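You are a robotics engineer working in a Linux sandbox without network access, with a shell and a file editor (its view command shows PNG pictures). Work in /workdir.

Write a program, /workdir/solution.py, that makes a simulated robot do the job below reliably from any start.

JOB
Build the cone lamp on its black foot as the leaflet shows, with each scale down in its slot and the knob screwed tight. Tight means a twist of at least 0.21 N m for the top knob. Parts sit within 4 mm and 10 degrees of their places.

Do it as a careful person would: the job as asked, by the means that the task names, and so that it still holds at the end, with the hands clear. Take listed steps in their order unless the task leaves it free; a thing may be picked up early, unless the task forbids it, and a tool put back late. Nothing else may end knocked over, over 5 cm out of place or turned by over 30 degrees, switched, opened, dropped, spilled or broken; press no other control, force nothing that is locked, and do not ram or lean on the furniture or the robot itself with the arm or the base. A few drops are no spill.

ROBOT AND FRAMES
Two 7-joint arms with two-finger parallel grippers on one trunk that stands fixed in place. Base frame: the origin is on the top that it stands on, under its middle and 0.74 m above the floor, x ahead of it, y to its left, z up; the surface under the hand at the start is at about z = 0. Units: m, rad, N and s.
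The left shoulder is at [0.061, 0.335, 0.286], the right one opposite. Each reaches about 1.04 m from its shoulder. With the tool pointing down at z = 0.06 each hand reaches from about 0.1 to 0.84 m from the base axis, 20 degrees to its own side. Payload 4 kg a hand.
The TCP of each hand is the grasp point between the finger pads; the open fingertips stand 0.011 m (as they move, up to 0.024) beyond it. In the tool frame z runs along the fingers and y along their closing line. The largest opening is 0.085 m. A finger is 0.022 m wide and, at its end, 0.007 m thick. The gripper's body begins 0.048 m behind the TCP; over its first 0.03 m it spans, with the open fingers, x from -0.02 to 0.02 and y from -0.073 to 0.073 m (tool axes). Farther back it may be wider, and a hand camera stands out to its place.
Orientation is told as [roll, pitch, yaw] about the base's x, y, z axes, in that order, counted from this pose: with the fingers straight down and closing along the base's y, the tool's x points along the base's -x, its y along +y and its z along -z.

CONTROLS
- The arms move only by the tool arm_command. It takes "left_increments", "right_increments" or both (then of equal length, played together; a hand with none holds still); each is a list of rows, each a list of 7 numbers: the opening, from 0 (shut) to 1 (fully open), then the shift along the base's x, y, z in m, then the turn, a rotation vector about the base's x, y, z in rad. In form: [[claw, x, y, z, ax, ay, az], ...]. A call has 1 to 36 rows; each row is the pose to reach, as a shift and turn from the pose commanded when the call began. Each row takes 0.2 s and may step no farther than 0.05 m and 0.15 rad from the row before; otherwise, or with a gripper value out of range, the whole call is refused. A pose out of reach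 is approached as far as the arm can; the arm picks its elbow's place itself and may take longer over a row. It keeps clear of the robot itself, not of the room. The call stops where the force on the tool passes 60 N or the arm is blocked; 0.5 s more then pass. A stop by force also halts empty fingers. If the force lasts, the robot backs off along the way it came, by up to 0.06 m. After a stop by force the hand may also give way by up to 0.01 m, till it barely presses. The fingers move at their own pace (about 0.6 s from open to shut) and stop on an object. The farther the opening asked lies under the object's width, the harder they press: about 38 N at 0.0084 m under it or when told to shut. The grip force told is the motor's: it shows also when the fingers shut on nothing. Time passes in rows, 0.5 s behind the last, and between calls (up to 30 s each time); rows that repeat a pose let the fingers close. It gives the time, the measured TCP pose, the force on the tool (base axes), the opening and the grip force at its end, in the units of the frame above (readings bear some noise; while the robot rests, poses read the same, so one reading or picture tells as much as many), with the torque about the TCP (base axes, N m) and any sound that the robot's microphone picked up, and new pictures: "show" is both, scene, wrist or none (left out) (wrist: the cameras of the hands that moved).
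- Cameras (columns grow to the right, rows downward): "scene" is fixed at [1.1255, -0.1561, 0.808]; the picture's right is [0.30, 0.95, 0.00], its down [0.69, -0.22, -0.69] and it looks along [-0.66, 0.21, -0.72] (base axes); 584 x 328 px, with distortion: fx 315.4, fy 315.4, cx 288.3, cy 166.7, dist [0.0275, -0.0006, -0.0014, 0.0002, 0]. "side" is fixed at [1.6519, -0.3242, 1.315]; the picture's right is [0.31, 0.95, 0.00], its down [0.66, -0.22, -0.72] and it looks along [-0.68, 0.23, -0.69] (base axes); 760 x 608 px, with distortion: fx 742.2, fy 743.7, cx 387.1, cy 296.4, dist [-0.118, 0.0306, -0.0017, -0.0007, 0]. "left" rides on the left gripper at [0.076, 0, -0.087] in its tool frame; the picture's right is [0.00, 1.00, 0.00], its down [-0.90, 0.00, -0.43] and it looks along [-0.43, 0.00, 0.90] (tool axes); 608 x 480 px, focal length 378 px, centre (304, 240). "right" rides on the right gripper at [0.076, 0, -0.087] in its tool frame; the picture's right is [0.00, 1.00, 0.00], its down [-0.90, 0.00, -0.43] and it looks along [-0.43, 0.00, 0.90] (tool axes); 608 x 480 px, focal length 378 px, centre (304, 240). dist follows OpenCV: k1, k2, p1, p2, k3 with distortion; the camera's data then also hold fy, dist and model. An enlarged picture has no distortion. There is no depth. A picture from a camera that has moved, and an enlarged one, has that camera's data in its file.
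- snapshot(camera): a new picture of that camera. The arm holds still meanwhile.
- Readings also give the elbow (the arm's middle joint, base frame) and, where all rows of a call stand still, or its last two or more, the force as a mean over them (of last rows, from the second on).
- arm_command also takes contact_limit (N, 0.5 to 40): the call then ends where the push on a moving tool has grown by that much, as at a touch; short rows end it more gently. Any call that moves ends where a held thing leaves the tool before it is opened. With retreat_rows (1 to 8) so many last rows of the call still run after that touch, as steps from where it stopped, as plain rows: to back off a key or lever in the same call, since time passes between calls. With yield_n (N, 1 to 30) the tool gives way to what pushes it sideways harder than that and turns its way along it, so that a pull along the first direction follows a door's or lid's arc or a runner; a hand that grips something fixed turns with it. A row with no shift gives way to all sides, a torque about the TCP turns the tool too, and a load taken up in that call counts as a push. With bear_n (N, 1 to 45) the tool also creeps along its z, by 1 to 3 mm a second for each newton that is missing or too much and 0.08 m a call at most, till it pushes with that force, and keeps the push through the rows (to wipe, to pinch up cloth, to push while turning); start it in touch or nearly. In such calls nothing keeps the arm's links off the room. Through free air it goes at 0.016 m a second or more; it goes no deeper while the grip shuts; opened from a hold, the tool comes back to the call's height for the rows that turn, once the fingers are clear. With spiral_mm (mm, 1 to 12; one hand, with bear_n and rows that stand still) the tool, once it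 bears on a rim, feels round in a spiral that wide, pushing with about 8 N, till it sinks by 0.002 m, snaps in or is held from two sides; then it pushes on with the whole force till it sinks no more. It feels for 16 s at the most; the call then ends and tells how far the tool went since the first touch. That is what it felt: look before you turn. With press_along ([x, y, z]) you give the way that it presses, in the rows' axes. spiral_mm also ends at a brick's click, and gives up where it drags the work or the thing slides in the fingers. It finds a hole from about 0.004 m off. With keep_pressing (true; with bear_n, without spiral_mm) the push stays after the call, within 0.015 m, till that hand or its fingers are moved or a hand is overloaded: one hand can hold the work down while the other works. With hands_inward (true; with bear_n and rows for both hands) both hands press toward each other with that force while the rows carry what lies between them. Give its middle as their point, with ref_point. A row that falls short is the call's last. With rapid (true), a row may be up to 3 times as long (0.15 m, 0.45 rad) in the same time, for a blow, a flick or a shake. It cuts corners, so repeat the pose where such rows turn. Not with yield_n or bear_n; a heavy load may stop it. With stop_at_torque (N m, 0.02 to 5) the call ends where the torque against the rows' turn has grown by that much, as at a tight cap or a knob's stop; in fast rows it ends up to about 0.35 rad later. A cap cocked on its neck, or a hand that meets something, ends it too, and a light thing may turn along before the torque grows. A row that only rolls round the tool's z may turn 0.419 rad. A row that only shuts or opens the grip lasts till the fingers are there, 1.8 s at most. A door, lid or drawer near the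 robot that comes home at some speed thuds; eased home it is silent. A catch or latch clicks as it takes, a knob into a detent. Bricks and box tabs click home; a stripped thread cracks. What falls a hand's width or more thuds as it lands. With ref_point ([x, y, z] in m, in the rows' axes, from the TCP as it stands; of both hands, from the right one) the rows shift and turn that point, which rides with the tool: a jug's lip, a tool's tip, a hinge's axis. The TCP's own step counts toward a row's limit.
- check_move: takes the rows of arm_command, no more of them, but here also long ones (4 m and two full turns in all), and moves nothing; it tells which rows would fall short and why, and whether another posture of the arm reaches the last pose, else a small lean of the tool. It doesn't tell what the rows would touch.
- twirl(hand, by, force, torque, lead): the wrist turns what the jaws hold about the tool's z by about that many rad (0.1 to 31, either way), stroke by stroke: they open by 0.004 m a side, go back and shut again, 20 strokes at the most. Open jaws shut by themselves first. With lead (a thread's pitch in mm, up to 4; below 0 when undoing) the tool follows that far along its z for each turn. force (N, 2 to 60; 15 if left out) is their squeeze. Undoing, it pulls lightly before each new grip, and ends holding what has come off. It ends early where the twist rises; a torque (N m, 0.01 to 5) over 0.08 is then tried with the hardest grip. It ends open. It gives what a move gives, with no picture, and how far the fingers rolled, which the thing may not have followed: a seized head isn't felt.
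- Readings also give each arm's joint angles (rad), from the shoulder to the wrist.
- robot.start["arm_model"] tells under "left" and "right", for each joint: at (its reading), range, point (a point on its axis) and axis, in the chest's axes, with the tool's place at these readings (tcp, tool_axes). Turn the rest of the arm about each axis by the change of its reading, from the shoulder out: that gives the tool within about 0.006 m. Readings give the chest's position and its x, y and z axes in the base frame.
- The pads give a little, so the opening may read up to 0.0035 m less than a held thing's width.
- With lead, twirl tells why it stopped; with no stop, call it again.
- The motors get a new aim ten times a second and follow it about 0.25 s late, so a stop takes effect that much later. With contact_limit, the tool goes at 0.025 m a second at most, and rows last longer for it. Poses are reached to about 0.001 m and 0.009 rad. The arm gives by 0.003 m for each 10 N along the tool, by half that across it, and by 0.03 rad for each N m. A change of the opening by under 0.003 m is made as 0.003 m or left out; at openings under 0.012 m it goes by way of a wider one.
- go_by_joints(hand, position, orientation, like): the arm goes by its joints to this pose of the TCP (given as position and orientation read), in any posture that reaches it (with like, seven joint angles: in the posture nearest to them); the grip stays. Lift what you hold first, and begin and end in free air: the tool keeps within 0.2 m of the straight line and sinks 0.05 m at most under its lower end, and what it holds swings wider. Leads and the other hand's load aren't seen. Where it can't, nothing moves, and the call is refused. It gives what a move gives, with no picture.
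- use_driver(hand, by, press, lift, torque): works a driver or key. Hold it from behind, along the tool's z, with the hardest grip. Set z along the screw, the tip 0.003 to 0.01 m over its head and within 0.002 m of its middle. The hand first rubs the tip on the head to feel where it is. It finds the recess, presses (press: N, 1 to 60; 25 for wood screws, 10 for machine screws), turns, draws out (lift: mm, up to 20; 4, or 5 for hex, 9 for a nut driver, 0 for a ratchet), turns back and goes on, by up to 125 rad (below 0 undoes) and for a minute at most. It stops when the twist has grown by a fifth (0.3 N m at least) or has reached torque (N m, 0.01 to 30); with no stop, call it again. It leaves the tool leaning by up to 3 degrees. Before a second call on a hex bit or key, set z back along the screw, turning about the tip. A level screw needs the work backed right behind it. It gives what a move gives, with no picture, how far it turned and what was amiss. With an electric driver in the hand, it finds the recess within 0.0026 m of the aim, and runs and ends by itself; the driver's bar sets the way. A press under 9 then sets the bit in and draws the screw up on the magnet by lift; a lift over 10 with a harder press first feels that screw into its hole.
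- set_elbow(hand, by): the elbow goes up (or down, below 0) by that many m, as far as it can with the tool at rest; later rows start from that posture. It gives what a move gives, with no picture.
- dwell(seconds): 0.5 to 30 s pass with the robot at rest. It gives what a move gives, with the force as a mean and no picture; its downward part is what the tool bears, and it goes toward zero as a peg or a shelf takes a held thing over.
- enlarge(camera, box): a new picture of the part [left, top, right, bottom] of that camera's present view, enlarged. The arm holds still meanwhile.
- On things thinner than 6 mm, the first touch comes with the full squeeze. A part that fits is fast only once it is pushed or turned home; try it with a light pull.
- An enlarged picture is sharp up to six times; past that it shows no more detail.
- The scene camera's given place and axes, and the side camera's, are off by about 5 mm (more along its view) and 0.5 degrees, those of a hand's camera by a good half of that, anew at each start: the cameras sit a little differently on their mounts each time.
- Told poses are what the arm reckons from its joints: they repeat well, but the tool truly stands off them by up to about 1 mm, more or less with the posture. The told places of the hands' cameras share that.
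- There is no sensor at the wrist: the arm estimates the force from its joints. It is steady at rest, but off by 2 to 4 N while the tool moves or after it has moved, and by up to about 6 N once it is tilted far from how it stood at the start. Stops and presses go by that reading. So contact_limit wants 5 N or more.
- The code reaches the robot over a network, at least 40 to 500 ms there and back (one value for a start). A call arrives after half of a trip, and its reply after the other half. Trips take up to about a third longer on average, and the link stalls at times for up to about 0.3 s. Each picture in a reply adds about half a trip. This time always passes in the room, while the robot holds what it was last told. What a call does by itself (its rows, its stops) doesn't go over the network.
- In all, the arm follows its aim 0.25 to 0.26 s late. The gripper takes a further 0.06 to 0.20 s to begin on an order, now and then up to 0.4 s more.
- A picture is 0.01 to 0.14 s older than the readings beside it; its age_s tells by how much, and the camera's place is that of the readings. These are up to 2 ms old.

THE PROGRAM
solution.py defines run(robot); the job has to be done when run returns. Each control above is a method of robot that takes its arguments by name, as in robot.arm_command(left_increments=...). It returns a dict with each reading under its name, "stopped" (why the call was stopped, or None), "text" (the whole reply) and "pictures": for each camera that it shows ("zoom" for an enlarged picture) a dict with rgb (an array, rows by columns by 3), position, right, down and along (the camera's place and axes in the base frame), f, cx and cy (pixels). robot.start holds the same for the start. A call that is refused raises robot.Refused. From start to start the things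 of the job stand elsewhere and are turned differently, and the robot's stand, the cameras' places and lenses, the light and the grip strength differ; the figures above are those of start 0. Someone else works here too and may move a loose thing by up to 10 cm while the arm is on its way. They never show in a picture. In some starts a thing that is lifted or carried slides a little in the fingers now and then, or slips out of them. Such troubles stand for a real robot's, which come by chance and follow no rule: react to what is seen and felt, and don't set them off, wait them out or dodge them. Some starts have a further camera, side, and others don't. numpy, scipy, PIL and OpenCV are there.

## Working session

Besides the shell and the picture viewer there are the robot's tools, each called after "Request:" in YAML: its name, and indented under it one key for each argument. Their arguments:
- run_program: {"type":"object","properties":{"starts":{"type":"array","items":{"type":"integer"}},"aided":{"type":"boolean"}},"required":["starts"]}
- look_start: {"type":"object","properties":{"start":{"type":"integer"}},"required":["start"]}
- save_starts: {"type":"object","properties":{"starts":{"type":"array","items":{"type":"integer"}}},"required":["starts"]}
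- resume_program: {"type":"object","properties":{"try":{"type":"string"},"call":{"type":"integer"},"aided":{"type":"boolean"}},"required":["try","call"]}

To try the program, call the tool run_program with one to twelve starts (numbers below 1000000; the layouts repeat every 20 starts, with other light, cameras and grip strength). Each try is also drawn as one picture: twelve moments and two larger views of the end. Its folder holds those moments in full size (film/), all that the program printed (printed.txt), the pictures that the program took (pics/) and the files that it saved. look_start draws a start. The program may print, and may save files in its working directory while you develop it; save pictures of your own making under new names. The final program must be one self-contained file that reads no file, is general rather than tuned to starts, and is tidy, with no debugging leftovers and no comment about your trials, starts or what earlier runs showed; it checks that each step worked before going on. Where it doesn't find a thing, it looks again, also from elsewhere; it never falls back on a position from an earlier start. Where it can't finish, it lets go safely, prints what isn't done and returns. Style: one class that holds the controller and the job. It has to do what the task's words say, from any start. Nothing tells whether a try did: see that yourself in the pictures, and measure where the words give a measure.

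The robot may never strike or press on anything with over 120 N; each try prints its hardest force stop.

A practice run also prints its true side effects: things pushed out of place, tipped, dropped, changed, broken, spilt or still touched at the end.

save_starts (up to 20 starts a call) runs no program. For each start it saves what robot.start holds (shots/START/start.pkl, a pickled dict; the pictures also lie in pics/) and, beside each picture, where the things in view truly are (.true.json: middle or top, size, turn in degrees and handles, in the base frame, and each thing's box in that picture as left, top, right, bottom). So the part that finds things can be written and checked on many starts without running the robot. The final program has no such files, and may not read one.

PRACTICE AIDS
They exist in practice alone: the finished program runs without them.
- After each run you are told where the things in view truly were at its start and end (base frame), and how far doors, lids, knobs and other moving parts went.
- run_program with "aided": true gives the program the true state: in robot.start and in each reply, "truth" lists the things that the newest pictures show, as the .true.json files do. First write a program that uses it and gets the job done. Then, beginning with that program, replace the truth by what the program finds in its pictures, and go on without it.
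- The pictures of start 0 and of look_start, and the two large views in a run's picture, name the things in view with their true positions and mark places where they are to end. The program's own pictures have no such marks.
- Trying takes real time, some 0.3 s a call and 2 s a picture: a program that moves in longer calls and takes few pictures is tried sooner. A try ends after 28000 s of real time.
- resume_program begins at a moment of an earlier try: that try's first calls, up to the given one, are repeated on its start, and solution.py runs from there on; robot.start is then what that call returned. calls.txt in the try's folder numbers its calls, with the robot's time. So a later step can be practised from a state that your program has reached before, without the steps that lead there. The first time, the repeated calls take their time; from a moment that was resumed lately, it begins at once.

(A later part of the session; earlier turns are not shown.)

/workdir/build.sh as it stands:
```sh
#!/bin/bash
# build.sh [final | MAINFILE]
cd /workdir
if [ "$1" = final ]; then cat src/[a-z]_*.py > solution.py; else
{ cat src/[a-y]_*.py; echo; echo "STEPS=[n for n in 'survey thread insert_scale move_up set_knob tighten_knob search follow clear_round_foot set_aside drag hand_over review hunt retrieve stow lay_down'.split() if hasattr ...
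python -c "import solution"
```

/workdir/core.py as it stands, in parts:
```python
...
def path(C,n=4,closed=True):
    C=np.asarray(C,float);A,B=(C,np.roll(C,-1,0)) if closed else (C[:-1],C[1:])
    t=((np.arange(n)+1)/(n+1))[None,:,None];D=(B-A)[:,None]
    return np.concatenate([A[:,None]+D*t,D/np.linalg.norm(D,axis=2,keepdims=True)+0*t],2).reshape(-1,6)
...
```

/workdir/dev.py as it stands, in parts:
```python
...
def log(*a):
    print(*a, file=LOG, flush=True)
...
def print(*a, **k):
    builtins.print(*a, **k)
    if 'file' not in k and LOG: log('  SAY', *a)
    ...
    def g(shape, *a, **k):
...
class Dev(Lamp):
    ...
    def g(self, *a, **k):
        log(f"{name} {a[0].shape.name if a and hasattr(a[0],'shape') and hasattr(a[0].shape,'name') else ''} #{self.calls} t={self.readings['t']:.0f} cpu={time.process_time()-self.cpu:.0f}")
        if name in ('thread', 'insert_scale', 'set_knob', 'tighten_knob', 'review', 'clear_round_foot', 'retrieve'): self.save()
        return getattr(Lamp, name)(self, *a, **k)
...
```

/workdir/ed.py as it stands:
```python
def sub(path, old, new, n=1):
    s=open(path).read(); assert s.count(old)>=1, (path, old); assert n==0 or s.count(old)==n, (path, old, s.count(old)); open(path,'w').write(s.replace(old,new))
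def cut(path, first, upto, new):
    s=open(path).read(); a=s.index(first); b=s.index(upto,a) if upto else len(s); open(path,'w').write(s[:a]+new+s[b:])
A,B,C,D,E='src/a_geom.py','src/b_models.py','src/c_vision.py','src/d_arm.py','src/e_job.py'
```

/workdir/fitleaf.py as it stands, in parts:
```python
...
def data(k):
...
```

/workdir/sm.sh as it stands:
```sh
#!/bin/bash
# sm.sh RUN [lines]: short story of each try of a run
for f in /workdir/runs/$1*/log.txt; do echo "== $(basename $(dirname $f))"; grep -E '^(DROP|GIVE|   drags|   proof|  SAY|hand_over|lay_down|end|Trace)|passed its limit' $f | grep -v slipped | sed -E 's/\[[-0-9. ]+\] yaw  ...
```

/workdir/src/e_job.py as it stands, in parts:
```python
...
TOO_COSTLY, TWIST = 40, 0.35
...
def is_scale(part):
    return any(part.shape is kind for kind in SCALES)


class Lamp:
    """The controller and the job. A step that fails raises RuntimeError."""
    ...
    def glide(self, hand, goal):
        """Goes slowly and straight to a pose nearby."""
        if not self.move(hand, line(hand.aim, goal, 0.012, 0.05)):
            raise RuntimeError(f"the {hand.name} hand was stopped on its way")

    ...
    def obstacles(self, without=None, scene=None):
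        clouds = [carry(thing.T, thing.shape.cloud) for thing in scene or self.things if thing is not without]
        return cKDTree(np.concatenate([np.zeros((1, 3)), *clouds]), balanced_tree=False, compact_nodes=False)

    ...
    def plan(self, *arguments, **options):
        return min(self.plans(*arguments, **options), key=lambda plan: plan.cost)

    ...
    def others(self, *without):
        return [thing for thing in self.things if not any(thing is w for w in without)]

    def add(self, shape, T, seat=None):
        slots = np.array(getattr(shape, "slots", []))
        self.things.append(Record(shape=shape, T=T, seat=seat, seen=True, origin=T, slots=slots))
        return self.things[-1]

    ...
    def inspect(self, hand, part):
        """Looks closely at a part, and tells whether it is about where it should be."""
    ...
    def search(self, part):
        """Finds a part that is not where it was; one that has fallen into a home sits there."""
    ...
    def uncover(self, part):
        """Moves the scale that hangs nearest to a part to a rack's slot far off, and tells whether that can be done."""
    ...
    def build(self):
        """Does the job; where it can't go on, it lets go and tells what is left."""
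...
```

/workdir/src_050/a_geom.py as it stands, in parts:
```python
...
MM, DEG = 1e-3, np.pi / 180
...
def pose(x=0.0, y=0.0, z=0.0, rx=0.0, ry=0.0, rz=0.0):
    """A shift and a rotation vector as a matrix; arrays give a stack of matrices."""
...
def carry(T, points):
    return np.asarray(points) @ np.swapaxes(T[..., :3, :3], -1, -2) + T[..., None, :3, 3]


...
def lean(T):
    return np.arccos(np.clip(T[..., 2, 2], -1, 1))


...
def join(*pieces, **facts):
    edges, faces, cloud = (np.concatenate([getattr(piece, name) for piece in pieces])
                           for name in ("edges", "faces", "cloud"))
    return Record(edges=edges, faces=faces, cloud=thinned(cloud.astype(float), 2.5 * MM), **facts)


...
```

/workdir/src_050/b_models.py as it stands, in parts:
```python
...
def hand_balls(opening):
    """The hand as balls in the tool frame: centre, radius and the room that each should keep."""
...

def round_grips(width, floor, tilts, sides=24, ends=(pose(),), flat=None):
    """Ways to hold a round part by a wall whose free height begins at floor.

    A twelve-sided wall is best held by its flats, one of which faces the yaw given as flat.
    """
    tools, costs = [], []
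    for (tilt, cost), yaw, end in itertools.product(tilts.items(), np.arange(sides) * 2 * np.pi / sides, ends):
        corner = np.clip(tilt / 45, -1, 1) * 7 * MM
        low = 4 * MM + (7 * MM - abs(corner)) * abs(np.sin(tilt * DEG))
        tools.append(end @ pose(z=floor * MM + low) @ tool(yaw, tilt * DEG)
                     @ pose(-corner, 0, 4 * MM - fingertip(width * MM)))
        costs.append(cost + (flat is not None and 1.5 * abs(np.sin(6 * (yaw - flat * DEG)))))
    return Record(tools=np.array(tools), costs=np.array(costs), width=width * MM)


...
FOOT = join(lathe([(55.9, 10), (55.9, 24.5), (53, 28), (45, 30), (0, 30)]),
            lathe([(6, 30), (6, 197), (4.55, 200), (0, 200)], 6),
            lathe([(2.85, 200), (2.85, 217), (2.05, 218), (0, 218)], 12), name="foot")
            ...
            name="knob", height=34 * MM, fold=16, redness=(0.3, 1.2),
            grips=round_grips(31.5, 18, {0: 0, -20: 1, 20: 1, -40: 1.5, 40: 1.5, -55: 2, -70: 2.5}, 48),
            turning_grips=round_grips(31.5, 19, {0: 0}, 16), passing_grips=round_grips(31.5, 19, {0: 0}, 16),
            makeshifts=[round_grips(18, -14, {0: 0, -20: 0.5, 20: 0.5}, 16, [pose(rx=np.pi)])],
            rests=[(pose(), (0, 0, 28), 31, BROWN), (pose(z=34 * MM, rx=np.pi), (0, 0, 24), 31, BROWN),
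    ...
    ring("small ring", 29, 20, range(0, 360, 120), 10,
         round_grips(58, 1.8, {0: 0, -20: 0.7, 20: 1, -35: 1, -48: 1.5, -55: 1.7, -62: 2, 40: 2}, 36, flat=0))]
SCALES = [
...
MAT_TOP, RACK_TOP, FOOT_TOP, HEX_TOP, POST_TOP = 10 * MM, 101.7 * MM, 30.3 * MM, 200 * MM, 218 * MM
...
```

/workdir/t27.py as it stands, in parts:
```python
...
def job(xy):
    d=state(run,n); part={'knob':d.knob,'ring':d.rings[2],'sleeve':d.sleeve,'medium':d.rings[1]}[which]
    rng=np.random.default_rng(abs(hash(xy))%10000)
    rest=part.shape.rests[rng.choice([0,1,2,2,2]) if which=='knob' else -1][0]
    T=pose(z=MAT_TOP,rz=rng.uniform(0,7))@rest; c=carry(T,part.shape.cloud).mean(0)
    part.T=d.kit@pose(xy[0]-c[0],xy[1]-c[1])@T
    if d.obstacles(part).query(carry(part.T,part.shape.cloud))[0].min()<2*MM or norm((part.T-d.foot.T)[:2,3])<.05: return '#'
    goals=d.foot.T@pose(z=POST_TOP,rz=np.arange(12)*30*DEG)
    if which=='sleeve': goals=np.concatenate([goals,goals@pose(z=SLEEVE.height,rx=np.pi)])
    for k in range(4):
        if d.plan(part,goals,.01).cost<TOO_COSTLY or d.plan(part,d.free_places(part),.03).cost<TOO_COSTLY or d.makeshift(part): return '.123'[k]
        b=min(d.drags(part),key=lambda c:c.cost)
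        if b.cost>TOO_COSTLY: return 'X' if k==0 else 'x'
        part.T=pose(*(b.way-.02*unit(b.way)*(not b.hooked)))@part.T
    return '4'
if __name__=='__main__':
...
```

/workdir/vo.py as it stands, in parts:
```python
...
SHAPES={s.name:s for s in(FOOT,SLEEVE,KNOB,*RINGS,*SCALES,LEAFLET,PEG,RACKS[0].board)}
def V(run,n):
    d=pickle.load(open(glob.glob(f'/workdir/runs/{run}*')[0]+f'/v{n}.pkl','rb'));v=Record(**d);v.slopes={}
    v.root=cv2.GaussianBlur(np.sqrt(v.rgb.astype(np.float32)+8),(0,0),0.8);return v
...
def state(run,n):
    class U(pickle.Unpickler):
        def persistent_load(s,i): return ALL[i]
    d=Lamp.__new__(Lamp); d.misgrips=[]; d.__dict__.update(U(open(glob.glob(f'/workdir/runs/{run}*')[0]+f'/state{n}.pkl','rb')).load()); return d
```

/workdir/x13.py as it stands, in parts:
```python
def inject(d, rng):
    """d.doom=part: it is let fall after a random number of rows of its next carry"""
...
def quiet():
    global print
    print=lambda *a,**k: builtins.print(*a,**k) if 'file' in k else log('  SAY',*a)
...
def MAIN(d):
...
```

```bash
cd /workdir && cat > t42.py <<'E'
from vo import *
d=state('040_start113',612)
goals=d.foot.T@pose(z=POST_TOP,rz=np.arange(12)*30*DEG)
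G=round_grips(31.5, 18, {t:abs(t)/30 for t in range(-75,45,5)}, 48)
for x in range(-160,-60,8):
  out=f'{x} '
  for y in (-40,-10,20):
    d.knob.T=d.kit@pose(x*MM,y*MM,.009)
    p=d.plan(d.knob,goals,.01); q=d.plan(d.knob,goals,.01,G)
    out+=' | %5.1f %5.1f lean %3.0f'%(p.cost,q.cost,180-lean(d.knob.T@q.grip)/DEG)
    if y==-40:
        b=hand_balls(42.5*MM); c=carry(d.knob.T@q.grip,b[:,:3]); g,i=d.obstacles(d.knob).query(c); k=np.argmin((g-b[:,3])/b[:,4]); out+=f' {b[k]*1000} gap {(g[k]-b[k,3])*1000:.1f} at {carry(inv(d.kit),d.obstacles(d.knob).data[i[k]][None])[0].round(3)*1000}'
  print(out)
E
python t42.py
```

```text
-160  |  81.0  79.5 lean  45 [  7.    53.54 -51.37   7.     5.  ] gap -6.0 at [-177.   25.   92.] |  71.0  61.5 lean  15 |  58.7  58.4 lean  20
-152  |  73.8  58.6 lean  10 [-42.  14. -95.  17.  10.] gap -1.1 at [-77. -26. 132.] |  72.6  57.5 lean  10 |   6.2   3.1 lean  10
-144  |   3.7   3.7 lean   0 [  7.   -37.25 -44.    13.     6.  ] gap 1.0 at [-165.  -76.   96.] |   3.6   3.6 lean   0 |   3.8   0.7 lean   5
-136  |   2.4   1.4 lean   5 [ 10. -45. -58.  11.   7.] gap 4.0 at [-165.  -85.  100.] |   1.3   1.3 lean   0 |   0.2   0.2 lean   0
-128  |  60.2   1.0 lean  10 [ 10. -45. -58.  11.   7.] gap 5.5 at [-165.  -85.  100.] |   8.3   0.6 lean   5 |   0.5   0.4 lean   5
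-120  |  57.3   0.8 lean  10 [-42.  14. -95.  17.  10.] gap 8.6 at [-73. -25. 143.] |   7.7   0.7 lean  10 |   2.2   0.5 lean   5
-112  |  62.6   3.7 lean  15 [ 75. -12. -90.  15.  10.] gap 2.6 at [-213.  -38.  102.] |  61.0   2.8 lean  10 |   2.5   0.7 lean  10
-104  |  65.3   6.6 lean  15 [ 95. -12. -90.  15.  10.] gap 0.4 at [-215.  -51.  100.] |  60.9   5.7 lean  15 |   3.1   1.0 lean  10
-96  |  76.8  70.5 lean  75 [  7.   -37.25 -44.    13.     6.  ] gap -4.8 at [-59.  20.  63.] |  69.8  59.4 lean  75 |   2.6   2.3 lean  20
-88  |  80.4  79.3 lean  75 [  7.   -49.89 -40.08   7.     5.  ] gap -6.1 at [-54.  26.  60.] |  68.2  66.4 lean  75 |   4.1   3.9 lean  70
-80  |  84.3  83.8 lean  65 [ 10. -27. -58.  11.   7.] gap -10.2 at [-52.  23.  79.] |  72.6  62.9 lean  75 |  61.7  58.0 lean  35
-72  |  86.5  82.3 lean  25 [ 18.  18. -98.  21.  10.] gap -14.5 at [-66. -72. 147.] |  78.1  74.8 lean  75 |  59.6  59.4 lean  40
-64  |  86.7  82.0 lean  30 [ 10. -27. -72.  11.   7.] gap -9.7 at [-73.   2. 120.] |  81.4  78.1 lean  65 |  63.7  61.1 lean  75
```

```bash
cd /workdir && cat > e52.py <<'E'
from ed import *
sub(B,'''            grips=round_grips(31.5, 18, {0: 0, -20: 1, 20: 1, -40: 1.5, 40: 1.5, -55: 2, -70: 2.5}, 48),''',
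'''            grips=round_grips(31.5, 18, steep(0, -8, 8, -15, 15, -25, 25, -40, 40, -55, -70), 48),''')
sub(B,'''round_grips(58, 1.8, {0: 0, -20: 0.7, 20: 1, -35: 1, -48: 1.5, -55: 1.7, -62: 2, 40: 2}, 36, flat=0))]''',
'''round_grips(58, 1.8, steep(0, -10, 10, -20, 20, -35, 40, -48, -55, -62), 36, flat=0))]''')
sub(B,'''round_grips(18, -14, {0: 0, -20: 0.5, 20: 0.5}, 16''','''round_grips(18, -14, steep(0, -10, 10, -20, 20), 16''')
sub(B,'''def round_grips(''','''def steep(*tilts):
    """Tilts of the hand, in degrees, with costs that favour an upright one."""
    return {tilt: np.sqrt(abs(tilt)) / 4 + 0.2 * (tilt > 0) for tilt in tilts}


def round_grips(''')
sub('t27.py',"    for k in range(4):","    u=0\n    for k in range(6):")
sub('t27.py',"return '.123'[k]","return 'u' if u else '.12345'[k]")
sub('t27.py',"        if b.cost>TOO_COSTLY: return","""        d.move_up=lambda s,*a: d.things.__setitem__(slice(None),d.others(s))
        if b.cost>TOO_COSTLY and d.uncover(part): u=1; continue
        if b.cost>TOO_COSTLY: return""")
sub('t27.py',"    return '4'","    return '6'")
E
python e52.py && ./build.sh && timeout 570 python t27.py knob
```

```text
(no output)
```

```bash
cd /workdir && (python t27.py ring > o_ring.txt; python t27.py medium > o_medium.txt; python t27.py sleeve > o_sleeve.txt; cat o_ring.txt o_medium.txt o_sleeve.txt)
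```

```text
Still running in the background as job /tmp/bash_jobs.1000/0fd76355a95c (pid 7817).
```

```bash
cd /workdir && cat o_ring.txt o_medium.txt; cat > t43.py <<'E'
from vo import *
import re,collections
rng=np.random.default_rng(0); H=collections.defaultdict(list)
for lg in glob.glob('runs/034*_start*/log.txt')+glob.glob('runs/050*_start*/log.txt'):
    for m in re.finditer(r'locate (sleeve|knob|\w+ ring|\w+ scale) v(\d+) .* share ([0-9.]+) n \d+\n    feel [^\n]*\n    grip True',open(lg).read()):
        H[m[1]].append((lg.split('/')[1],int(m[2])))
for name,L in H.items():
    out=[]
    for i in rng.permutation(len(L))[:10]:
        v=V(*L[i]); d=Lamp.__new__(Lamp); d.things=[]
        for nm,T in v.things: d.add(SHAPES[nm],T)
        part=min((t for t in d.things if t.shape.name==name),key=lambda t:norm((t.T-v.tcp)[:3,3])); d.look=lambda *a,**k:v
        if 'scale' in name: part.seat=Record(shape=FOOT)
        if not d.inspect(None,part): continue
        true=part.T
        for r in (5,8,11,14,18,24,32):
            a=rng.uniform(0,7); part.T=pose(r*MM*np.cos(a),r*MM*np.sin(a))@true@pose(rz=rng.uniform(-.5,.5)*('ring' in name))
            ok=d.inspect(None,part); e=norm((part.T-true)[:2,3])*1000
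            out.append((r,0 if not ok else 1 if e<2.5 else 2,e))
    out=np.array(out); print(f'{name:13s}',' '.join(f"{r:.0f}:{np.bincount(out[out[:,0]==r,1].astype(int),minlength=3)}" for r in np.unique(out[:,0])), out[out[:,1]==2,2].round(),flush=True)
E
python t43.py
```

```text
ring 866
. . # . . . # # # . . . . . . . . . . . . . . . # 1 .
. # # # . . # # . . # # . . . . . . . . . . . # # # .
. # # # . . # # . . # # . . . . . . . . . . . # # # .
. # # # . . # # u 2 1 . . . . . . . . . . . . # # # .
. # # # . . # # u 1 1 . # # # . . . . . . . . # # # .
. # # # . . # # u u u # # # # # . . . . . . . # # # .
. # # # . . # # x x x # # # # # . . . . . . . # # # .
. # # # . . # # x x x # # # # # . . . . . . . # # # .
. # # # . . # # x x x # # # # # . . . . . . . # # # .
X # # # . . # # u u u x # # # . . . . . . . . # # # .
X X # . . x # # . . . . x X 1 . . . . . . . . . # . .
medium 328
. # # # . . # # # # # # # # . . . . . . . . . # # # 1
# # # # # # # # # # # # # # . . . . . . . . . # # # 1
# # # # # # # # # # # # . . . . . . . . . . . # # # 1
u # # # u # # # # . . . . # . . . . . . . . . # # # .
6 # # # u # # # # 1 1 # # # # # . . . . . . . # # # .
# # # # # # # # # 1 # # # # # # # . . . . . . # # # .
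u # # # u # # # # u # # # # # # # . . . . . . # # # .
6 # # # u # # # # u # # # # # # # . . . . . . # # # .
# # # # # # # # # u # # # # # # # . . . . . . # # # .
# # # # # # # # # . . # # # # # . . . . . . . # # # .
x # # # . # # # # # # # # # # # # # # # # # # # # # .
sleeve        5:[ 0 10  0] 8:[ 0 10  0] 11:[0 9 1] 14:[7 3 0] 18:[8 2 0] 24:[10  0  0] 32:[10  0  0] [3.]
large ring    5:[ 0 10  0] 8:[ 0 10  0] 11:[ 0 10  0] 14:[7 3 0] 18:[10  0  0] 24:[10  0  0] 32:[10  0  0] []
large scale   5:[ 0 10  0] 8:[ 0 10  0] 11:[8 2 0] 14:[10  0  0] 18:[10  0  0] 24:[10  0  0] 32:[10  0  0] []
medium ring   5:[ 0 10  0] 8:[ 0 10  0] 11:[ 0 10  0] 14:[7 3 0] 18:[10  0  0] 24:[10  0  0] 32:[10  0  0] []
medium scale  5:[ 0 10  0] 8:[ 0 10  0] 11:[8 2 0] 14:[10  0  0] 18:[10  0  0] 24:[10  0  0] 32:[10  0  0] []
small ring    5:[ 0 10  0] 8:[ 0 10  0] 11:[2 8 0] 14:[7 3 0] 18:[10  0  0] 24:[10  0  0] 32:[10  0  0] []
small scale   5:[ 0 10  0] 8:[ 0 10  0] 11:[8 2 0] 14:[10  0  0] 18:[10  0  0] 24:[10  0  0] 32:[10  0  0] []
knob          5:[ 0 10  0] 8:[ 0 10  0] 11:[1 9 0] 14:[6 4 0] 18:[8 2 0] 24:[10  0  0] 32:[10  0  0] []
```

```bash
cd /workdir; cat > t44.py <<'E'
import glob,re,os
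for lg in sorted(glob.glob('runs/0*/log.txt')):
    L=open(lg).read().split('\n'); jf=lg[:-7]+'joints.txt'
    J={int(l.split()[0]):l.split('|')[1].split() for l in open(jf)} if os.path.exists(jf) else {}
    for i,l in enumerate(L):
        if 'slipped out' in l and not any(x.startswith('DROP') for x in L[max(i-6,0):i]) and int(lg[5:8])>=32:
            g=max(k for k in range(i) if 'grip True' in L[k]); c0=int(re.search(r'#(\d+)',L[g-1])[1])
            c1=next((int(m[1]) for x in L[i:] for m in [re.search(r'#(\d+)',x)] if m),0)
            print(lg[5:-8],l.split('the ')[1][:13],'calls',c1-c0,[round(float(x)*1000) for x in J.get(c0,[])],[round(float(x)*1000) for x in J.get(c1,[])])
E
python t44.py; cat o_sleeve.txt
```

```text
032_start37 large scale s calls 3 [605, -279, 133] [548, -231, 145]
034_start56 small ring sl calls 4 [516, 176, 31] [516, 176, 257]
034_start56 small ring sl calls 4 [521, 199, 29] [521, 199, 250]
034_start60 knob slipped  calls 4 [568, 43, 52] [568, 43, 242]
036_start69 medium ring s calls 3 [503, -183, 50] [504, -183, 96]
036_start69 small ring sl calls 4 [580, 81, 32] [580, 81, 188]
037_start67 knob slipped  calls 8 [693, 26, 42] []
037_start69 knob slipped  calls 4 [552, -170, 52] [552, -170, 201]
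040_start113 knob slipped  calls 5 [453, 99, 55] [440, 90, 294]
047_start122 small ring sl calls 4 [594, -158, 32] [594, -158, 272]
047_start122 small ring sl calls 3 [611, 42, 32] [610, 42, 77]
047_start127 sleeve slippe calls 4 [485, 236, 90] [485, 236, 142]
047_start133 medium scale  calls 3 [314, 294, 128] [314, 294, 174]
050_start121 large ring sl calls 4 [651, -70, 48] [650, -70, 94]
```

```bash
cd /workdir && cat x13.py; cat o_sleeve.txt
```

```text
def inject(d, rng):
    """d.doom=part: it is let fall after a random number of rows of its next carry"""
    plain_move=d.move; d.doom=None; d.rows=0
    def move(hand,poses,**k):
        if hand.load is not None and hand.load is d.doom and not k and hand.aim[2,3]>.05:
            if len(poses)>=d.rows:
                d.doom=None; plain_move(hand,poses[:max(d.rows,1)])
                part=hand.load; log('DROP',part.shape.name,where(part.T),'kit',carry(inv(d.kit),part.T[None,:3,3])*1000); hand.load=None
                hand.opening=hand.grips.width+0.012; plain_move(hand,np.array([hand.aim]*4)); hand.load=part; d.lose(hand)
            d.rows-=len(poses)
        return plain_move(hand,poses,**k)
    d.__dict__['move']=move
def _save(self):
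    class P(pickle.Pickler):
        def persistent_id(s, o): return next((i for i, x in enumerate(ALL) if o is x), None)
    with open(f'state{self.calls}.pkl', 'wb') as f: P(f).dump({k: v for k, v in self.__dict__.items() if k not in ('robot', 'readings', 'cpu', 'troubles', 'move', 'grasp')})
Dev.save=_save
def _drags(self,part):
    r=list(Lamp.drags(self,part)); b=min(r,key=lambda c:c.cost); self.save()
    log(f'   drags {part.shape.name} kit {carry(inv(self.kit),part.T[None,:3,3])*1000} cost {b.cost:.1f} {b.hand.name} hooked {b.hooked} way {b.way@self.kit[:3,:3]*1000} lean {180-lean(b.ends[0])/DEG:.0f}'); return r
Dev.drags=_drags
def quiet():
    global print
    print=lambda *a,**k: builtins.print(*a,**k) if 'file' in k else log('  SAY',*a)
def rounds(d,rng,part,height,count):
    def again():
        places=pose(z=height, rz=np.arange(30,390,60) * DEG); rise=POST_TOP+.014-height
        d.make_reachable(part, d.foot.T@places, rise)
        plan=d.take(part, d.foot.T@places, rise)
        if d.armed: d.armed=False; d.doom=part; d.rows=int(rng.integers(3,30)); d.hover(plan.hand,d.foot,places[plan.index],rise); d.rows=0; d.glide(plan.hand,plan.hand.aim)
        home=pose(*d.kit[:2,3])@pose(rz=heading(d.kit))@pose(rng.uniform(-.08,.14),.13,MAT_TOP)@pose(rz=np.arange(12)*30*DEG)
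        d.set_down(plan.hand,home if d.ease(plan.hand,home).min()<3 and d.crowd(part).query(home[0,:2,3])[0]>.036 else d.free_places(part))
    for k in range(count):
        log('ROUND',part.shape.name,k); d.armed=True; d.attempt(again); log('RECOVERED')
def MAIN(d):
    quiet(); rng=np.random.default_rng(int(d.robot.start['pictures']['left']['rgb'].astype(int).sum())); inject(d,rng)
    plain=d.grasp
    def grasp(hand,part,*a):
        r=plain(hand,part,*a); d.doom=None
        if r and rng.random()<(0.65 if part is d.knob else 0.13 if 'scale' in part.shape.name else 0.3): d.doom=part; d.rows=int(rng.integers(4,40))
        return r
    d.__dict__['grasp']=grasp
    d.build()
```

```bash
cd /workdir && sleep 120; cat o_sleeve.txt; python - <<'E'
s=open('x13.py').read()
s=s[:s.index('def rounds')]+'''def MAIN(d):
    quiet(); rng=np.random.default_rng(int(d.robot.start['pictures']['left']['rgb'].astype(int).sum())); inject(d,rng)
    plain=d.grasp
    def grasp(hand,part,*a):
        r=plain(hand,part,*a); d.doom=None; d.late=False
        if r and rng.random()<(0.08 if is_scale(part) else 0.2 if part.shape.fold==6 else 0.45):
            if rng.random()<.25: d.late=True
            else: d.doom=part; d.rows=int(rng.integers(2,11))
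        return r
    d.__dict__['grasp']=grasp
    def hover(self,hand,*a):
        r=Lamp.hover(self,hand,*a)
        if self.late: self.late=False; self.doom=hand.load; self.rows=0; self.glide(hand,hand.aim)
        return r
    Dev.hover=hover
    d.build()
'''
open('x14.py','w').write(s)
E
sed -i "s/retrieve stow lay_down/retrieve stow lay_down uncover/" build.sh; sed -i "s/hand_over|lay_down/hand_over|uncover|lay_down/" sm.sh; ./build.sh x14.py
```

```text
sleeve 287
. . # . . . # # # # # # # # . . . # # # # # X # X # X
. # # # # X # # # # # # # . . . # # # # # # # # # # #
# # # # # # # # X . 6 # . . . . # # # # # # # # # X #
# X # # X X # # # . . . . . . . . # # # # # # # # # #
X # # # # # # # # . . # # # # # . . # # # . # # # # #
# # # # # # # # # x x # # # # # . . # # # # # # # # #
X # # # X # # # # . x # # # # # # # # # . . # # # # #
X # # # X # # # # x # # # # # # # # # # # 1 # # # # .
# # # # # # # # # 1 . # # # # # # # # # # # # # # # #
# # # X X X # # X x . x # # # # # # # # # # # # # # #
X # # # X X # # # . . . . . . # # # # # X . . # 1 X #
```

Request:
run_program:
  starts: [125,140,141,149,151,153,158,159]

```text
start 125: the program ran to its end; ended at 1502 s after 837 calls; force stops 0; side effects: none; picture: runs/051_start125/film.png
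truly, at the start (base frame, m): light sleeve middle [0.704, 0.086, 0.017], turned -47.0 degrees; large lamp ring middle [0.618, -0.028, 0.029], turned 42.0 degrees; large veneer scale middle [0.743, -0.135, 0.069], turned 135.0 degrees; large veneer scale middle [0.673, -0.206, 0.069], turned 135.0 degrees; large veneer scale middle [0.602, -0.277, 0.069], turned 135.0 degrees; large veneer scale middle [0.791, -0.183, 0.069], turned -45.0 degrees; large veneer scale middle [0.72, -0.253, 0.069], turned -45.0 degrees; large veneer scale middle [0.65, -0.324, 0.069], turned -45.0 degrees; medium lamp ring middle [0.522, -0.204, 0.027], turned 171.0 degrees; medium veneer scale middle [0.28, 0.328, 0.078], turned 135.0 degrees; medium veneer scale middle [0.209, 0.258, 0.078], turned 135.0 degrees; medium veneer scale middle [0.138, 0.187, 0.078], turned 135.0 degrees; medium veneer scale middle [0.335, 0.273, 0.078], turned -45.0 degrees; medium veneer scale middle [0.265, 0.202, 0.078], turned -45.0 degrees; medium veneer scale middle [0.194, 0.131, 0.078], turned -45.0 degrees; small lamp ring middle [0.489, 0.079, 0.014], turned -110.0 degrees
truly, at the end (base frame, m): light sleeve middle [0.439, -0.029, 0.072], turned -14.0 degrees; large lamp ring middle [0.438, -0.028, 0.134], turned 75.0 degrees; large veneer scale middle [0.377, -0.045, 0.092], turned -165.0 degrees; large veneer scale middle [0.455, 0.033, 0.092], turned 75.0 degrees; large veneer scale middle [0.483, -0.074, 0.092], turned -45.0 degrees; large veneer scale middle [0.393, 0.017, 0.092], turned 135.0 degrees; large veneer scale middle [0.422, -0.09, 0.092], turned -105.0 degrees; large veneer scale middle [0.5, -0.012, 0.092], turned 15.0 degrees; medium lamp ring middle [0.439, -0.028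, 0.172], turned 135.0 degrees; medium veneer scale middle [0.454, -0.085, 0.141], turned -75.0 degrees; medium veneer scale middle [0.209, 0.257, 0.078], turned 135.0 degrees; medium veneer scale middle [0.138, 0.187, 0.078], turned 135.0 degrees; medium veneer scale middle [0.382, -0.013, 0.141], turned 165.0 degrees; medium veneer scale middle [0.311, 0.17, 0.03], turned -149.0 degrees; medium veneer scale middle [0.194, 0.131, 0.078], turned -45.0 degrees; small lamp ring middle [0.489, 0.079, 0.014], turned -110.0 degrees

start 140: the program ran to its end; ended at 3448 s after 1667 calls; force stops 0; side effects: none; picture: runs/051_start140/film.png
truly, at the start (base frame, m): light sleeve middle [0.453, 0.088, 0.052], turned -139.0 degrees; large lamp ring middle [0.622, -0.077, 0.029], turned 141.0 degrees; large veneer scale middle [0.743, -0.135, 0.069], turned 135.0 degrees; large veneer scale middle [0.673, -0.206, 0.069], turned 135.0 degrees; large veneer scale middle [0.602, -0.277, 0.069], turned 135.0 degrees; large veneer scale middle [0.791, -0.183, 0.069], turned -45.0 degrees; large veneer scale middle [0.72, -0.253, 0.069], turned -45.0 degrees; large veneer scale middle [0.65, -0.324, 0.069], turned -45.0 degrees; medium lamp ring middle [0.482, -0.194, 0.027], turned -125.0 degrees; medium veneer scale middle [0.28, 0.328, 0.078], turned 135.0 degrees; medium veneer scale middle [0.209, 0.258, 0.078], turned 135.0 degrees; medium veneer scale middle [0.138, 0.187, 0.078], turned 135.0 degrees; medium veneer scale middle [0.335, 0.273, 0.078], turned -45.0 degrees; medium veneer scale middle [0.265, 0.202, 0.078], turned -45.0 degrees; medium veneer scale middle [0.194, 0.131, 0.078], turned -45.0 degrees; small lamp ring middle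 [0.545, 0.146, 0.014], turned -18.0 degrees
truly, at the end (base frame, m): light sleeve middle [0.439, -0.029, 0.072], turned -135.0 degrees; large lamp ring middle [0.439, -0.028, 0.134], turned 135.0 degrees; large veneer scale middle [0.377, -0.045, 0.092], turned -165.0 degrees; large veneer scale middle [0.483, -0.074, 0.092], turned -46.0 degrees; large veneer scale middle [0.5, -0.013, 0.092], turned 14.0 degrees; large veneer scale middle [0.394, 0.017, 0.092], turned 135.0 degrees; large veneer scale middle [0.456, 0.033, 0.092], turned 75.0 degrees; large veneer scale middle [0.422, -0.09, 0.092], turned -105.0 degrees; medium lamp ring middle [0.439, -0.028, 0.172], turned -44.0 degrees; medium veneer scale middle [0.381, -0.014, 0.141], turned 165.0 degrees; medium veneer scale middle [0.479, 0.014, 0.141], turned 46.0 degrees; medium veneer scale middle [0.422, 0.028, 0.141], turned 106.0 degrees; medium veneer scale middle [0.496, -0.042, 0.141], turned -13.0 degrees; medium veneer scale middle [0.398, -0.071, 0.141], turned -134.0 degrees; medium veneer scale middle [0.456, -0.085, 0.141], turned -72.0 degrees; small lamp ring middle [0.439, -0.028, 0.194], turned 12.0 degrees

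start 141: the program ran to its end; ended at 2479 s after 1223 calls; force stops 0; side effects: none; picture: runs/051_start141/film.png
truly, at the start (base frame, m): light sleeve middle [0.688, 0.098, 0.016], turned -45.0 degrees; large lamp ring middle [0.651, -0.064, 0.029], turned 135.0 degrees; large veneer scale middle [0.743, -0.135, 0.069], turned 135.0 degrees; large veneer scale middle [0.673, -0.206, 0.069], turned 135.0 degrees; large veneer scale middle [0.602, -0.277, 0.069], turned 135.0 degrees; large veneer scale middle [0.791, -0.183, 0.069], turned -45.0 degrees; large veneer scale middle [0.72, -0.253, 0.069], turned -45.0 degrees; large veneer scale middle [0.65, -0.324, 0.069], turned -45.0 degrees; medium lamp ring middle [0.53, -0.202, 0.027], turned -100.0 degrees; medium veneer scale middle [0.28, 0.328, 0.078], turned 135.0 degrees; medium veneer scale middle [0.209, 0.258, 0.078], turned 135.0 degrees; medium veneer scale middle [0.138, 0.187, 0.078], turned 135.0 degrees; medium veneer scale middle [0.335, 0.273, 0.078], turned -45.0 degrees; medium veneer scale middle [0.265, 0.202, 0.078], turned -45.0 degrees; medium veneer scale middle [0.194, 0.131, 0.078], turned -45.0 degrees; small lamp ring middle [0.588, 0.096, 0.014], turned 151.0 degrees
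truly, at the end (base frame, m): light sleeve middle [0.435, -0.038, 0.071], turned -45.0 degrees; large lamp ring middle [0.435, -0.037, 0.134], turned -163.0 degrees; large veneer scale middle [0.374, -0.056, 0.092], turned -163.0 degrees; large veneer scale middle [0.45, 0.025, 0.092], turned 76.0 degrees; large veneer scale middle [0.496, -0.019, 0.092], turned 18.0 degrees; large veneer scale middle [0.388, 0.006, 0.092], turned 136.0 degrees; large veneer scale middle [0.421, -0.1, 0.092], turned -101.0 degrees; large veneer scale middle [0.481, -0.081, 0.092], turned -43.0 degrees; medium lamp ring middle [0.435, -0.037, 0.171], turned -163.0 degrees; medium veneer scale middle [0.377, -0.024, 0.141], turned 167.0 degrees; medium veneer scale middle [0.418, 0.019, 0.141], turned 107.0 degrees; medium veneer scale middle [0.475, 0.005, 0.141], turned 46.0 degrees; medium veneer scale middle [0.452, -0.094, 0.141], turned -73.0 degrees; medium veneer scale middle [0.393, -0.08, 0.141], turned -135.0 degrees; medium veneer scale middle [0.492, -0.05, 0.141], turned -11.0 degrees; small lamp ring middle [0.435, -0.037, 0.194], turned 136.0 degrees

start 149: the program ran to its end; ended at 1609 s after 854 calls; force stops 0; side effects: none; picture: runs/051_start149/film.png
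truly, at the start (base frame, m): light sleeve middle [0.468, 0.113, 0.052], turned 123.0 degrees; large lamp ring middle [0.653, -0.095, 0.029], turned -133.0 degrees; large veneer scale middle [0.743, -0.135, 0.069], turned 135.0 degrees; large veneer scale middle [0.673, -0.206, 0.069], turned 135.0 degrees; large veneer scale middle [0.602, -0.277, 0.069], turned 135.0 degrees; large veneer scale middle [0.791, -0.183, 0.069], turned -45.0 degrees; large veneer scale middle [0.72, -0.253, 0.069], turned -45.0 degrees; large veneer scale middle [0.65, -0.324, 0.069], turned -45.0 degrees; medium lamp ring middle [0.499, -0.18, 0.027], turned -86.0 degrees; medium veneer scale middle [0.28, 0.328, 0.078], turned 135.0 degrees; medium veneer scale middle [0.209, 0.258, 0.078], turned 135.0 degrees; medium veneer scale middle [0.138, 0.187, 0.078], turned 135.0 degrees; medium veneer scale middle [0.335, 0.273, 0.078], turned -45.0 degrees; medium veneer scale middle [0.265, 0.202, 0.078], turned -45.0 degrees; medium veneer scale middle [0.194, 0.131, 0.078], turned -45.0 degrees; small lamp ring middle [0.548, 0.069, 0.014], turned 135.0 degrees
truly, at the end (base frame, m): light sleeve middle [0.439, -0.028, 0.071], turned 135.0 degrees; large lamp ring middle [0.439, -0.028, 0.134], turned -165.0 degrees; large veneer scale middle [0.378, -0.045, 0.092], turned -165.0 degrees; large veneer scale middle [0.501, -0.012, 0.092], turned 15.0 degrees; large veneer scale middle [0.423, -0.09, 0.092], turned -105.0 degrees; large veneer scale middle [0.394, 0.017, 0.092], turned 135.0 degrees; large veneer scale middle [0.484, -0.073, 0.092], turned -45.0 degrees; large veneer scale middle [0.456, 0.033, 0.092], turned 75.0 degrees; medium lamp ring middle [0.439,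 -0.028, 0.171], turned -166.0 degrees; medium veneer scale middle [0.496, -0.045, 0.141], turned -16.0 degrees; medium veneer scale middle [0.396, -0.069, 0.141], turned -136.0 degrees; medium veneer scale middle [0.482, 0.012, 0.141], turned 43.0 degrees; medium veneer scale middle [0.382, -0.012, 0.141], turned 163.0 degrees; medium veneer scale middle [0.425, 0.029, 0.141], turned 104.0 degrees; medium veneer scale middle [0.453, -0.086, 0.141], turned -77.0 degrees; small lamp ring middle [0.439, -0.028, 0.194], turned 133.0 degrees

start 151: the program ran to its end; ended at 2111 s after 1115 calls; force stops 0; side effects: none; picture: runs/051_start151/film.png
truly, at the start (base frame, m): light sleeve middle [0.564, -0.01, 0.052], turned -106.0 degrees; large lamp ring middle [0.651, -0.064, 0.029], turned 135.0 degrees; large veneer scale middle [0.743, -0.135, 0.069], turned 135.0 degrees; large veneer scale middle [0.673, -0.206, 0.069], turned 135.0 degrees; large veneer scale middle [0.602, -0.277, 0.069], turned 135.0 degrees; large veneer scale middle [0.791, -0.183, 0.069], turned -45.0 degrees; large veneer scale middle [0.72, -0.253, 0.069], turned -45.0 degrees; large veneer scale middle [0.65, -0.324, 0.069], turned -45.0 degrees; medium lamp ring middle [0.516, -0.216, 0.027], turned 140.0 degrees; medium veneer scale middle [0.28, 0.328, 0.078], turned 135.0 degrees; medium veneer scale middle [0.209, 0.258, 0.078], turned 135.0 degrees; medium veneer scale middle [0.335, 0.273, 0.078], turned -45.0 degrees; medium veneer scale middle [0.265, 0.202, 0.078], turned -45.0 degrees; medium veneer scale middle [0.194, 0.131, 0.078], turned -45.0 degrees; small lamp ring middle [0.6, 0.07, 0.014], turned -171.0 degrees; small veneer scale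 middle [0.432, 0.176, 0.088], turned -45.0 degrees
truly, at the end (base frame, m): light sleeve middle [0.439, -0.029, 0.071], turned -110.0 degrees; large lamp ring middle [0.439, -0.028, 0.134], turned -165.0 degrees; large veneer scale middle [0.377, -0.045, 0.092], turned -164.0 degrees; large veneer scale middle [0.455, 0.033, 0.092], turned 75.0 degrees; large veneer scale middle [0.484, -0.073, 0.092], turned -45.0 degrees; large veneer scale middle [0.394, 0.016, 0.092], turned 135.0 degrees; large veneer scale middle [0.501, -0.012, 0.092], turned 15.0 degrees; large veneer scale middle [0.422, -0.09, 0.092], turned -105.0 degrees; medium lamp ring middle [0.439, -0.028, 0.171], turned 73.0 degrees; medium veneer scale middle [0.453, -0.086, 0.141], turned -77.0 degrees; medium veneer scale middle [0.482, 0.012, 0.141], turned 44.0 degrees; medium veneer scale middle [0.425, 0.029, 0.141], turned 104.0 degrees; medium veneer scale middle [0.382, -0.012, 0.141], turned 163.0 degrees; medium veneer scale middle [0.495, -0.045, 0.141], turned -16.0 degrees; medium veneer scale middle [0.396, -0.069, 0.141], turned -137.0 degrees; small lamp ring middle [0.439, -0.028, 0.194], turned 134.0 degrees

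start 153: the program ran to its end; ended at 2278 s after 1211 calls; force stops 0; side effects: none; picture: runs/051_start153/film.png
truly, at the start (base frame, m): light sleeve middle [0.635, 0.069, 0.052], turned -137.0 degrees; large lamp ring middle [0.651, -0.064, 0.029], turned 135.0 degrees; large veneer scale middle [0.743, -0.135, 0.069], turned 135.0 degrees; large veneer scale middle [0.673, -0.206, 0.069], turned 135.0 degrees; large veneer scale middle [0.602, -0.277, 0.069], turned 135.0 degrees; large veneer scale middle [0.791, -0.183, 0.069], turned -45.0 degrees; large veneer scale middle [0.72, -0.253, 0.069], turned -45.0 degrees; large veneer scale middle [0.65, -0.324, 0.069], turned -45.0 degrees; medium lamp ring middle [0.541, -0.173, 0.027], turned 135.0 degrees; medium veneer scale middle [0.28, 0.328, 0.078], turned 135.0 degrees; medium veneer scale middle [0.209, 0.258, 0.078], turned 135.0 degrees; medium veneer scale middle [0.138, 0.187, 0.078], turned 135.0 degrees; medium veneer scale middle [0.335, 0.273, 0.078], turned -45.0 degrees; medium veneer scale middle [0.265, 0.202, 0.078], turned -45.0 degrees; medium veneer scale middle [0.194, 0.131, 0.078], turned -45.0 degrees; small lamp ring middle [0.409, 0.124, 0.014], turned 113.0 degrees
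truly, at the end (base frame, m): light sleeve middle [0.439, -0.029, 0.071], turned -45.0 degrees; large lamp ring middle [0.438, -0.028, 0.134], turned -164.0 degrees; large veneer scale middle [0.377, -0.045, 0.092], turned -164.0 degrees; large veneer scale middle [0.454, 0.034, 0.092], turned 76.0 degrees; large veneer scale middle [0.484, -0.073, 0.092], turned -44.0 degrees; large veneer scale middle [0.393, 0.016, 0.092], turned 135.0 degrees; large veneer scale middle [0.423, -0.09, 0.092], turned -105.0 degrees; large veneer scale middle [0.5, -0.011, 0.092], turned 15.0 degrees; medium lamp ring middle [0.439, -0.028, 0.171], turned 73.0 degrees; medium veneer scale middle [0.382, -0.01, 0.141], turned 163.0 degrees; medium veneer scale middle [0.426, 0.03, 0.141], turned 102.0 degrees; medium veneer scale middle [0.395, -0.068, 0.141], turned -138.0 degrees; medium veneer scale middle [0.495, -0.046, 0.141], turned -17.0 degrees; medium veneer scale middle [0.482, 0.012, 0.141], turned 44.0 degrees; medium veneer scale middle [0.452, -0.086, 0.141], turned -77.0 degrees; small lamp ring middle [0.439, -0.028, 0.194], turned -106.0 degrees

start 158: the program ran to its end; ended at 2003 s after 957 calls; force stops 0; side effects: none; picture: runs/051_start158/film.png
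truly, at the start (base frame, m): light sleeve middle [0.683, 0.103, 0.017], turned -52.0 degrees; large lamp ring middle [0.668, -0.078, 0.029], turned -42.0 degrees; large veneer scale middle [0.743, -0.135, 0.069], turned 135.0 degrees; large veneer scale middle [0.673, -0.206, 0.069], turned 135.0 degrees; large veneer scale middle [0.602, -0.277, 0.069], turned 135.0 degrees; large veneer scale middle [0.791, -0.183, 0.069], turned -45.0 degrees; large veneer scale middle [0.72, -0.253, 0.069], turned -45.0 degrees; large veneer scale middle [0.65, -0.324, 0.069], turned -45.0 degrees; medium lamp ring middle [0.559, -0.172, 0.027], turned 157.0 degrees; medium veneer scale middle [0.28, 0.328, 0.078], turned 135.0 degrees; medium veneer scale middle [0.209, 0.258, 0.078], turned 135.0 degrees; medium veneer scale middle [0.138, 0.187, 0.078], turned 135.0 degrees; medium veneer scale middle [0.335, 0.273, 0.078], turned -45.0 degrees; medium veneer scale middle [0.265, 0.202, 0.078], turned -45.0 degrees; medium veneer scale middle [0.194, 0.131, 0.078], turned -45.0 degrees; small lamp ring middle [0.469, 0.105, 0.014], turned -71.0 degrees
truly, at the end (base frame, m): light sleeve middle [0.438, -0.029, 0.071], turned -112.0 degrees; large lamp ring middle [0.439, -0.028, 0.134], turned 14.0 degrees; large veneer scale middle [0.377, -0.044, 0.092], turned -165.0 degrees; large veneer scale middle [0.5, -0.013, 0.092], turned 15.0 degrees; large veneer scale middle [0.456, 0.033, 0.092], turned 74.0 degrees; large veneer scale middle [0.394, 0.017, 0.092], turned 134.0 degrees; large veneer scale middle [0.483, -0.074, 0.092], turned -46.0 degrees; large veneer scale middle [0.422, -0.089, 0.092], turned -106.0 degrees; medium lamp ring middle [0.438, -0.028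, 0.171], turned 136.0 degrees; medium veneer scale middle [0.454, -0.086, 0.141], turned -75.0 degrees; medium veneer scale middle [0.48, 0.014, 0.141], turned 46.0 degrees; medium veneer scale middle [0.496, -0.044, 0.141], turned -15.0 degrees; medium veneer scale middle [0.381, -0.014, 0.141], turned 166.0 degrees; medium veneer scale middle [0.397, -0.071, 0.141], turned -135.0 degrees; medium veneer scale middle [0.422, 0.028, 0.141], turned 106.0 degrees; small lamp ring middle [0.439, -0.028, 0.194], turned 15.0 degrees

start 159: the program ran to its end; ended at 1639 s after 819 calls; force stops 0; side effects: none; picture: runs/051_start159/film.png
truly, at the start (base frame, m): light sleeve middle [0.346, -0.073, 0.052], turned -142.0 degrees; large lamp ring middle [0.651, -0.064, 0.029], turned 135.0 degrees; large veneer scale middle [0.743, -0.135, 0.069], turned 135.0 degrees; large veneer scale middle [0.673, -0.206, 0.069], turned 135.0 degrees; large veneer scale middle [0.602, -0.277, 0.069], turned 135.0 degrees; large veneer scale middle [0.791, -0.183, 0.069], turned -45.0 degrees; large veneer scale middle [0.72, -0.253, 0.069], turned -45.0 degrees; large veneer scale middle [0.65, -0.324, 0.069], turned -45.0 degrees; medium lamp ring middle [0.487, -0.177, 0.027], turned 110.0 degrees; medium veneer scale middle [0.28, 0.328, 0.078], turned 135.0 degrees; medium veneer scale middle [0.209, 0.258, 0.078], turned 135.0 degrees; medium veneer scale middle [0.138, 0.187, 0.078], turned 135.0 degrees; medium veneer scale middle [0.335, 0.273, 0.078], turned -45.0 degrees; medium veneer scale middle [0.265, 0.202, 0.078], turned -45.0 degrees; medium veneer scale middle [0.194, 0.131, 0.078], turned -45.0 degrees; small lamp ring middle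 [0.553, 0.151, 0.014], turned -74.0 degrees
truly, at the end (base frame, m): light sleeve middle [0.439, -0.028, 0.071], turned -159.0 degrees; large lamp ring middle [0.439, -0.028, 0.134], turned -165.0 degrees; large veneer scale middle [0.377, -0.045, 0.092], turned -165.0 degrees; large veneer scale middle [0.422, -0.09, 0.092], turned -105.0 degrees; large veneer scale middle [0.5, -0.012, 0.092], turned 15.0 degrees; large veneer scale middle [0.394, 0.017, 0.092], turned 136.0 degrees; large veneer scale middle [0.455, 0.033, 0.092], turned 75.0 degrees; large veneer scale middle [0.483, -0.074, 0.092], turned -46.0 degrees; medium lamp ring middle [0.439, -0.028, 0.171], turned 14.0 degrees; medium veneer scale middle [0.382, -0.012, 0.141], turned 164.0 degrees; medium veneer scale middle [0.452, -0.086, 0.141], turned -76.0 degrees; medium veneer scale middle [0.396, -0.069, 0.141], turned -136.0 degrees; medium veneer scale middle [0.495, -0.045, 0.141], turned -17.0 degrees; medium veneer scale middle [0.425, 0.029, 0.141], turned 104.0 degrees; medium veneer scale middle [0.481, 0.013, 0.141], turned 44.0 degrees; small lamp ring middle [0.439, -0.028, 0.194], turned 13.0 degrees
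```

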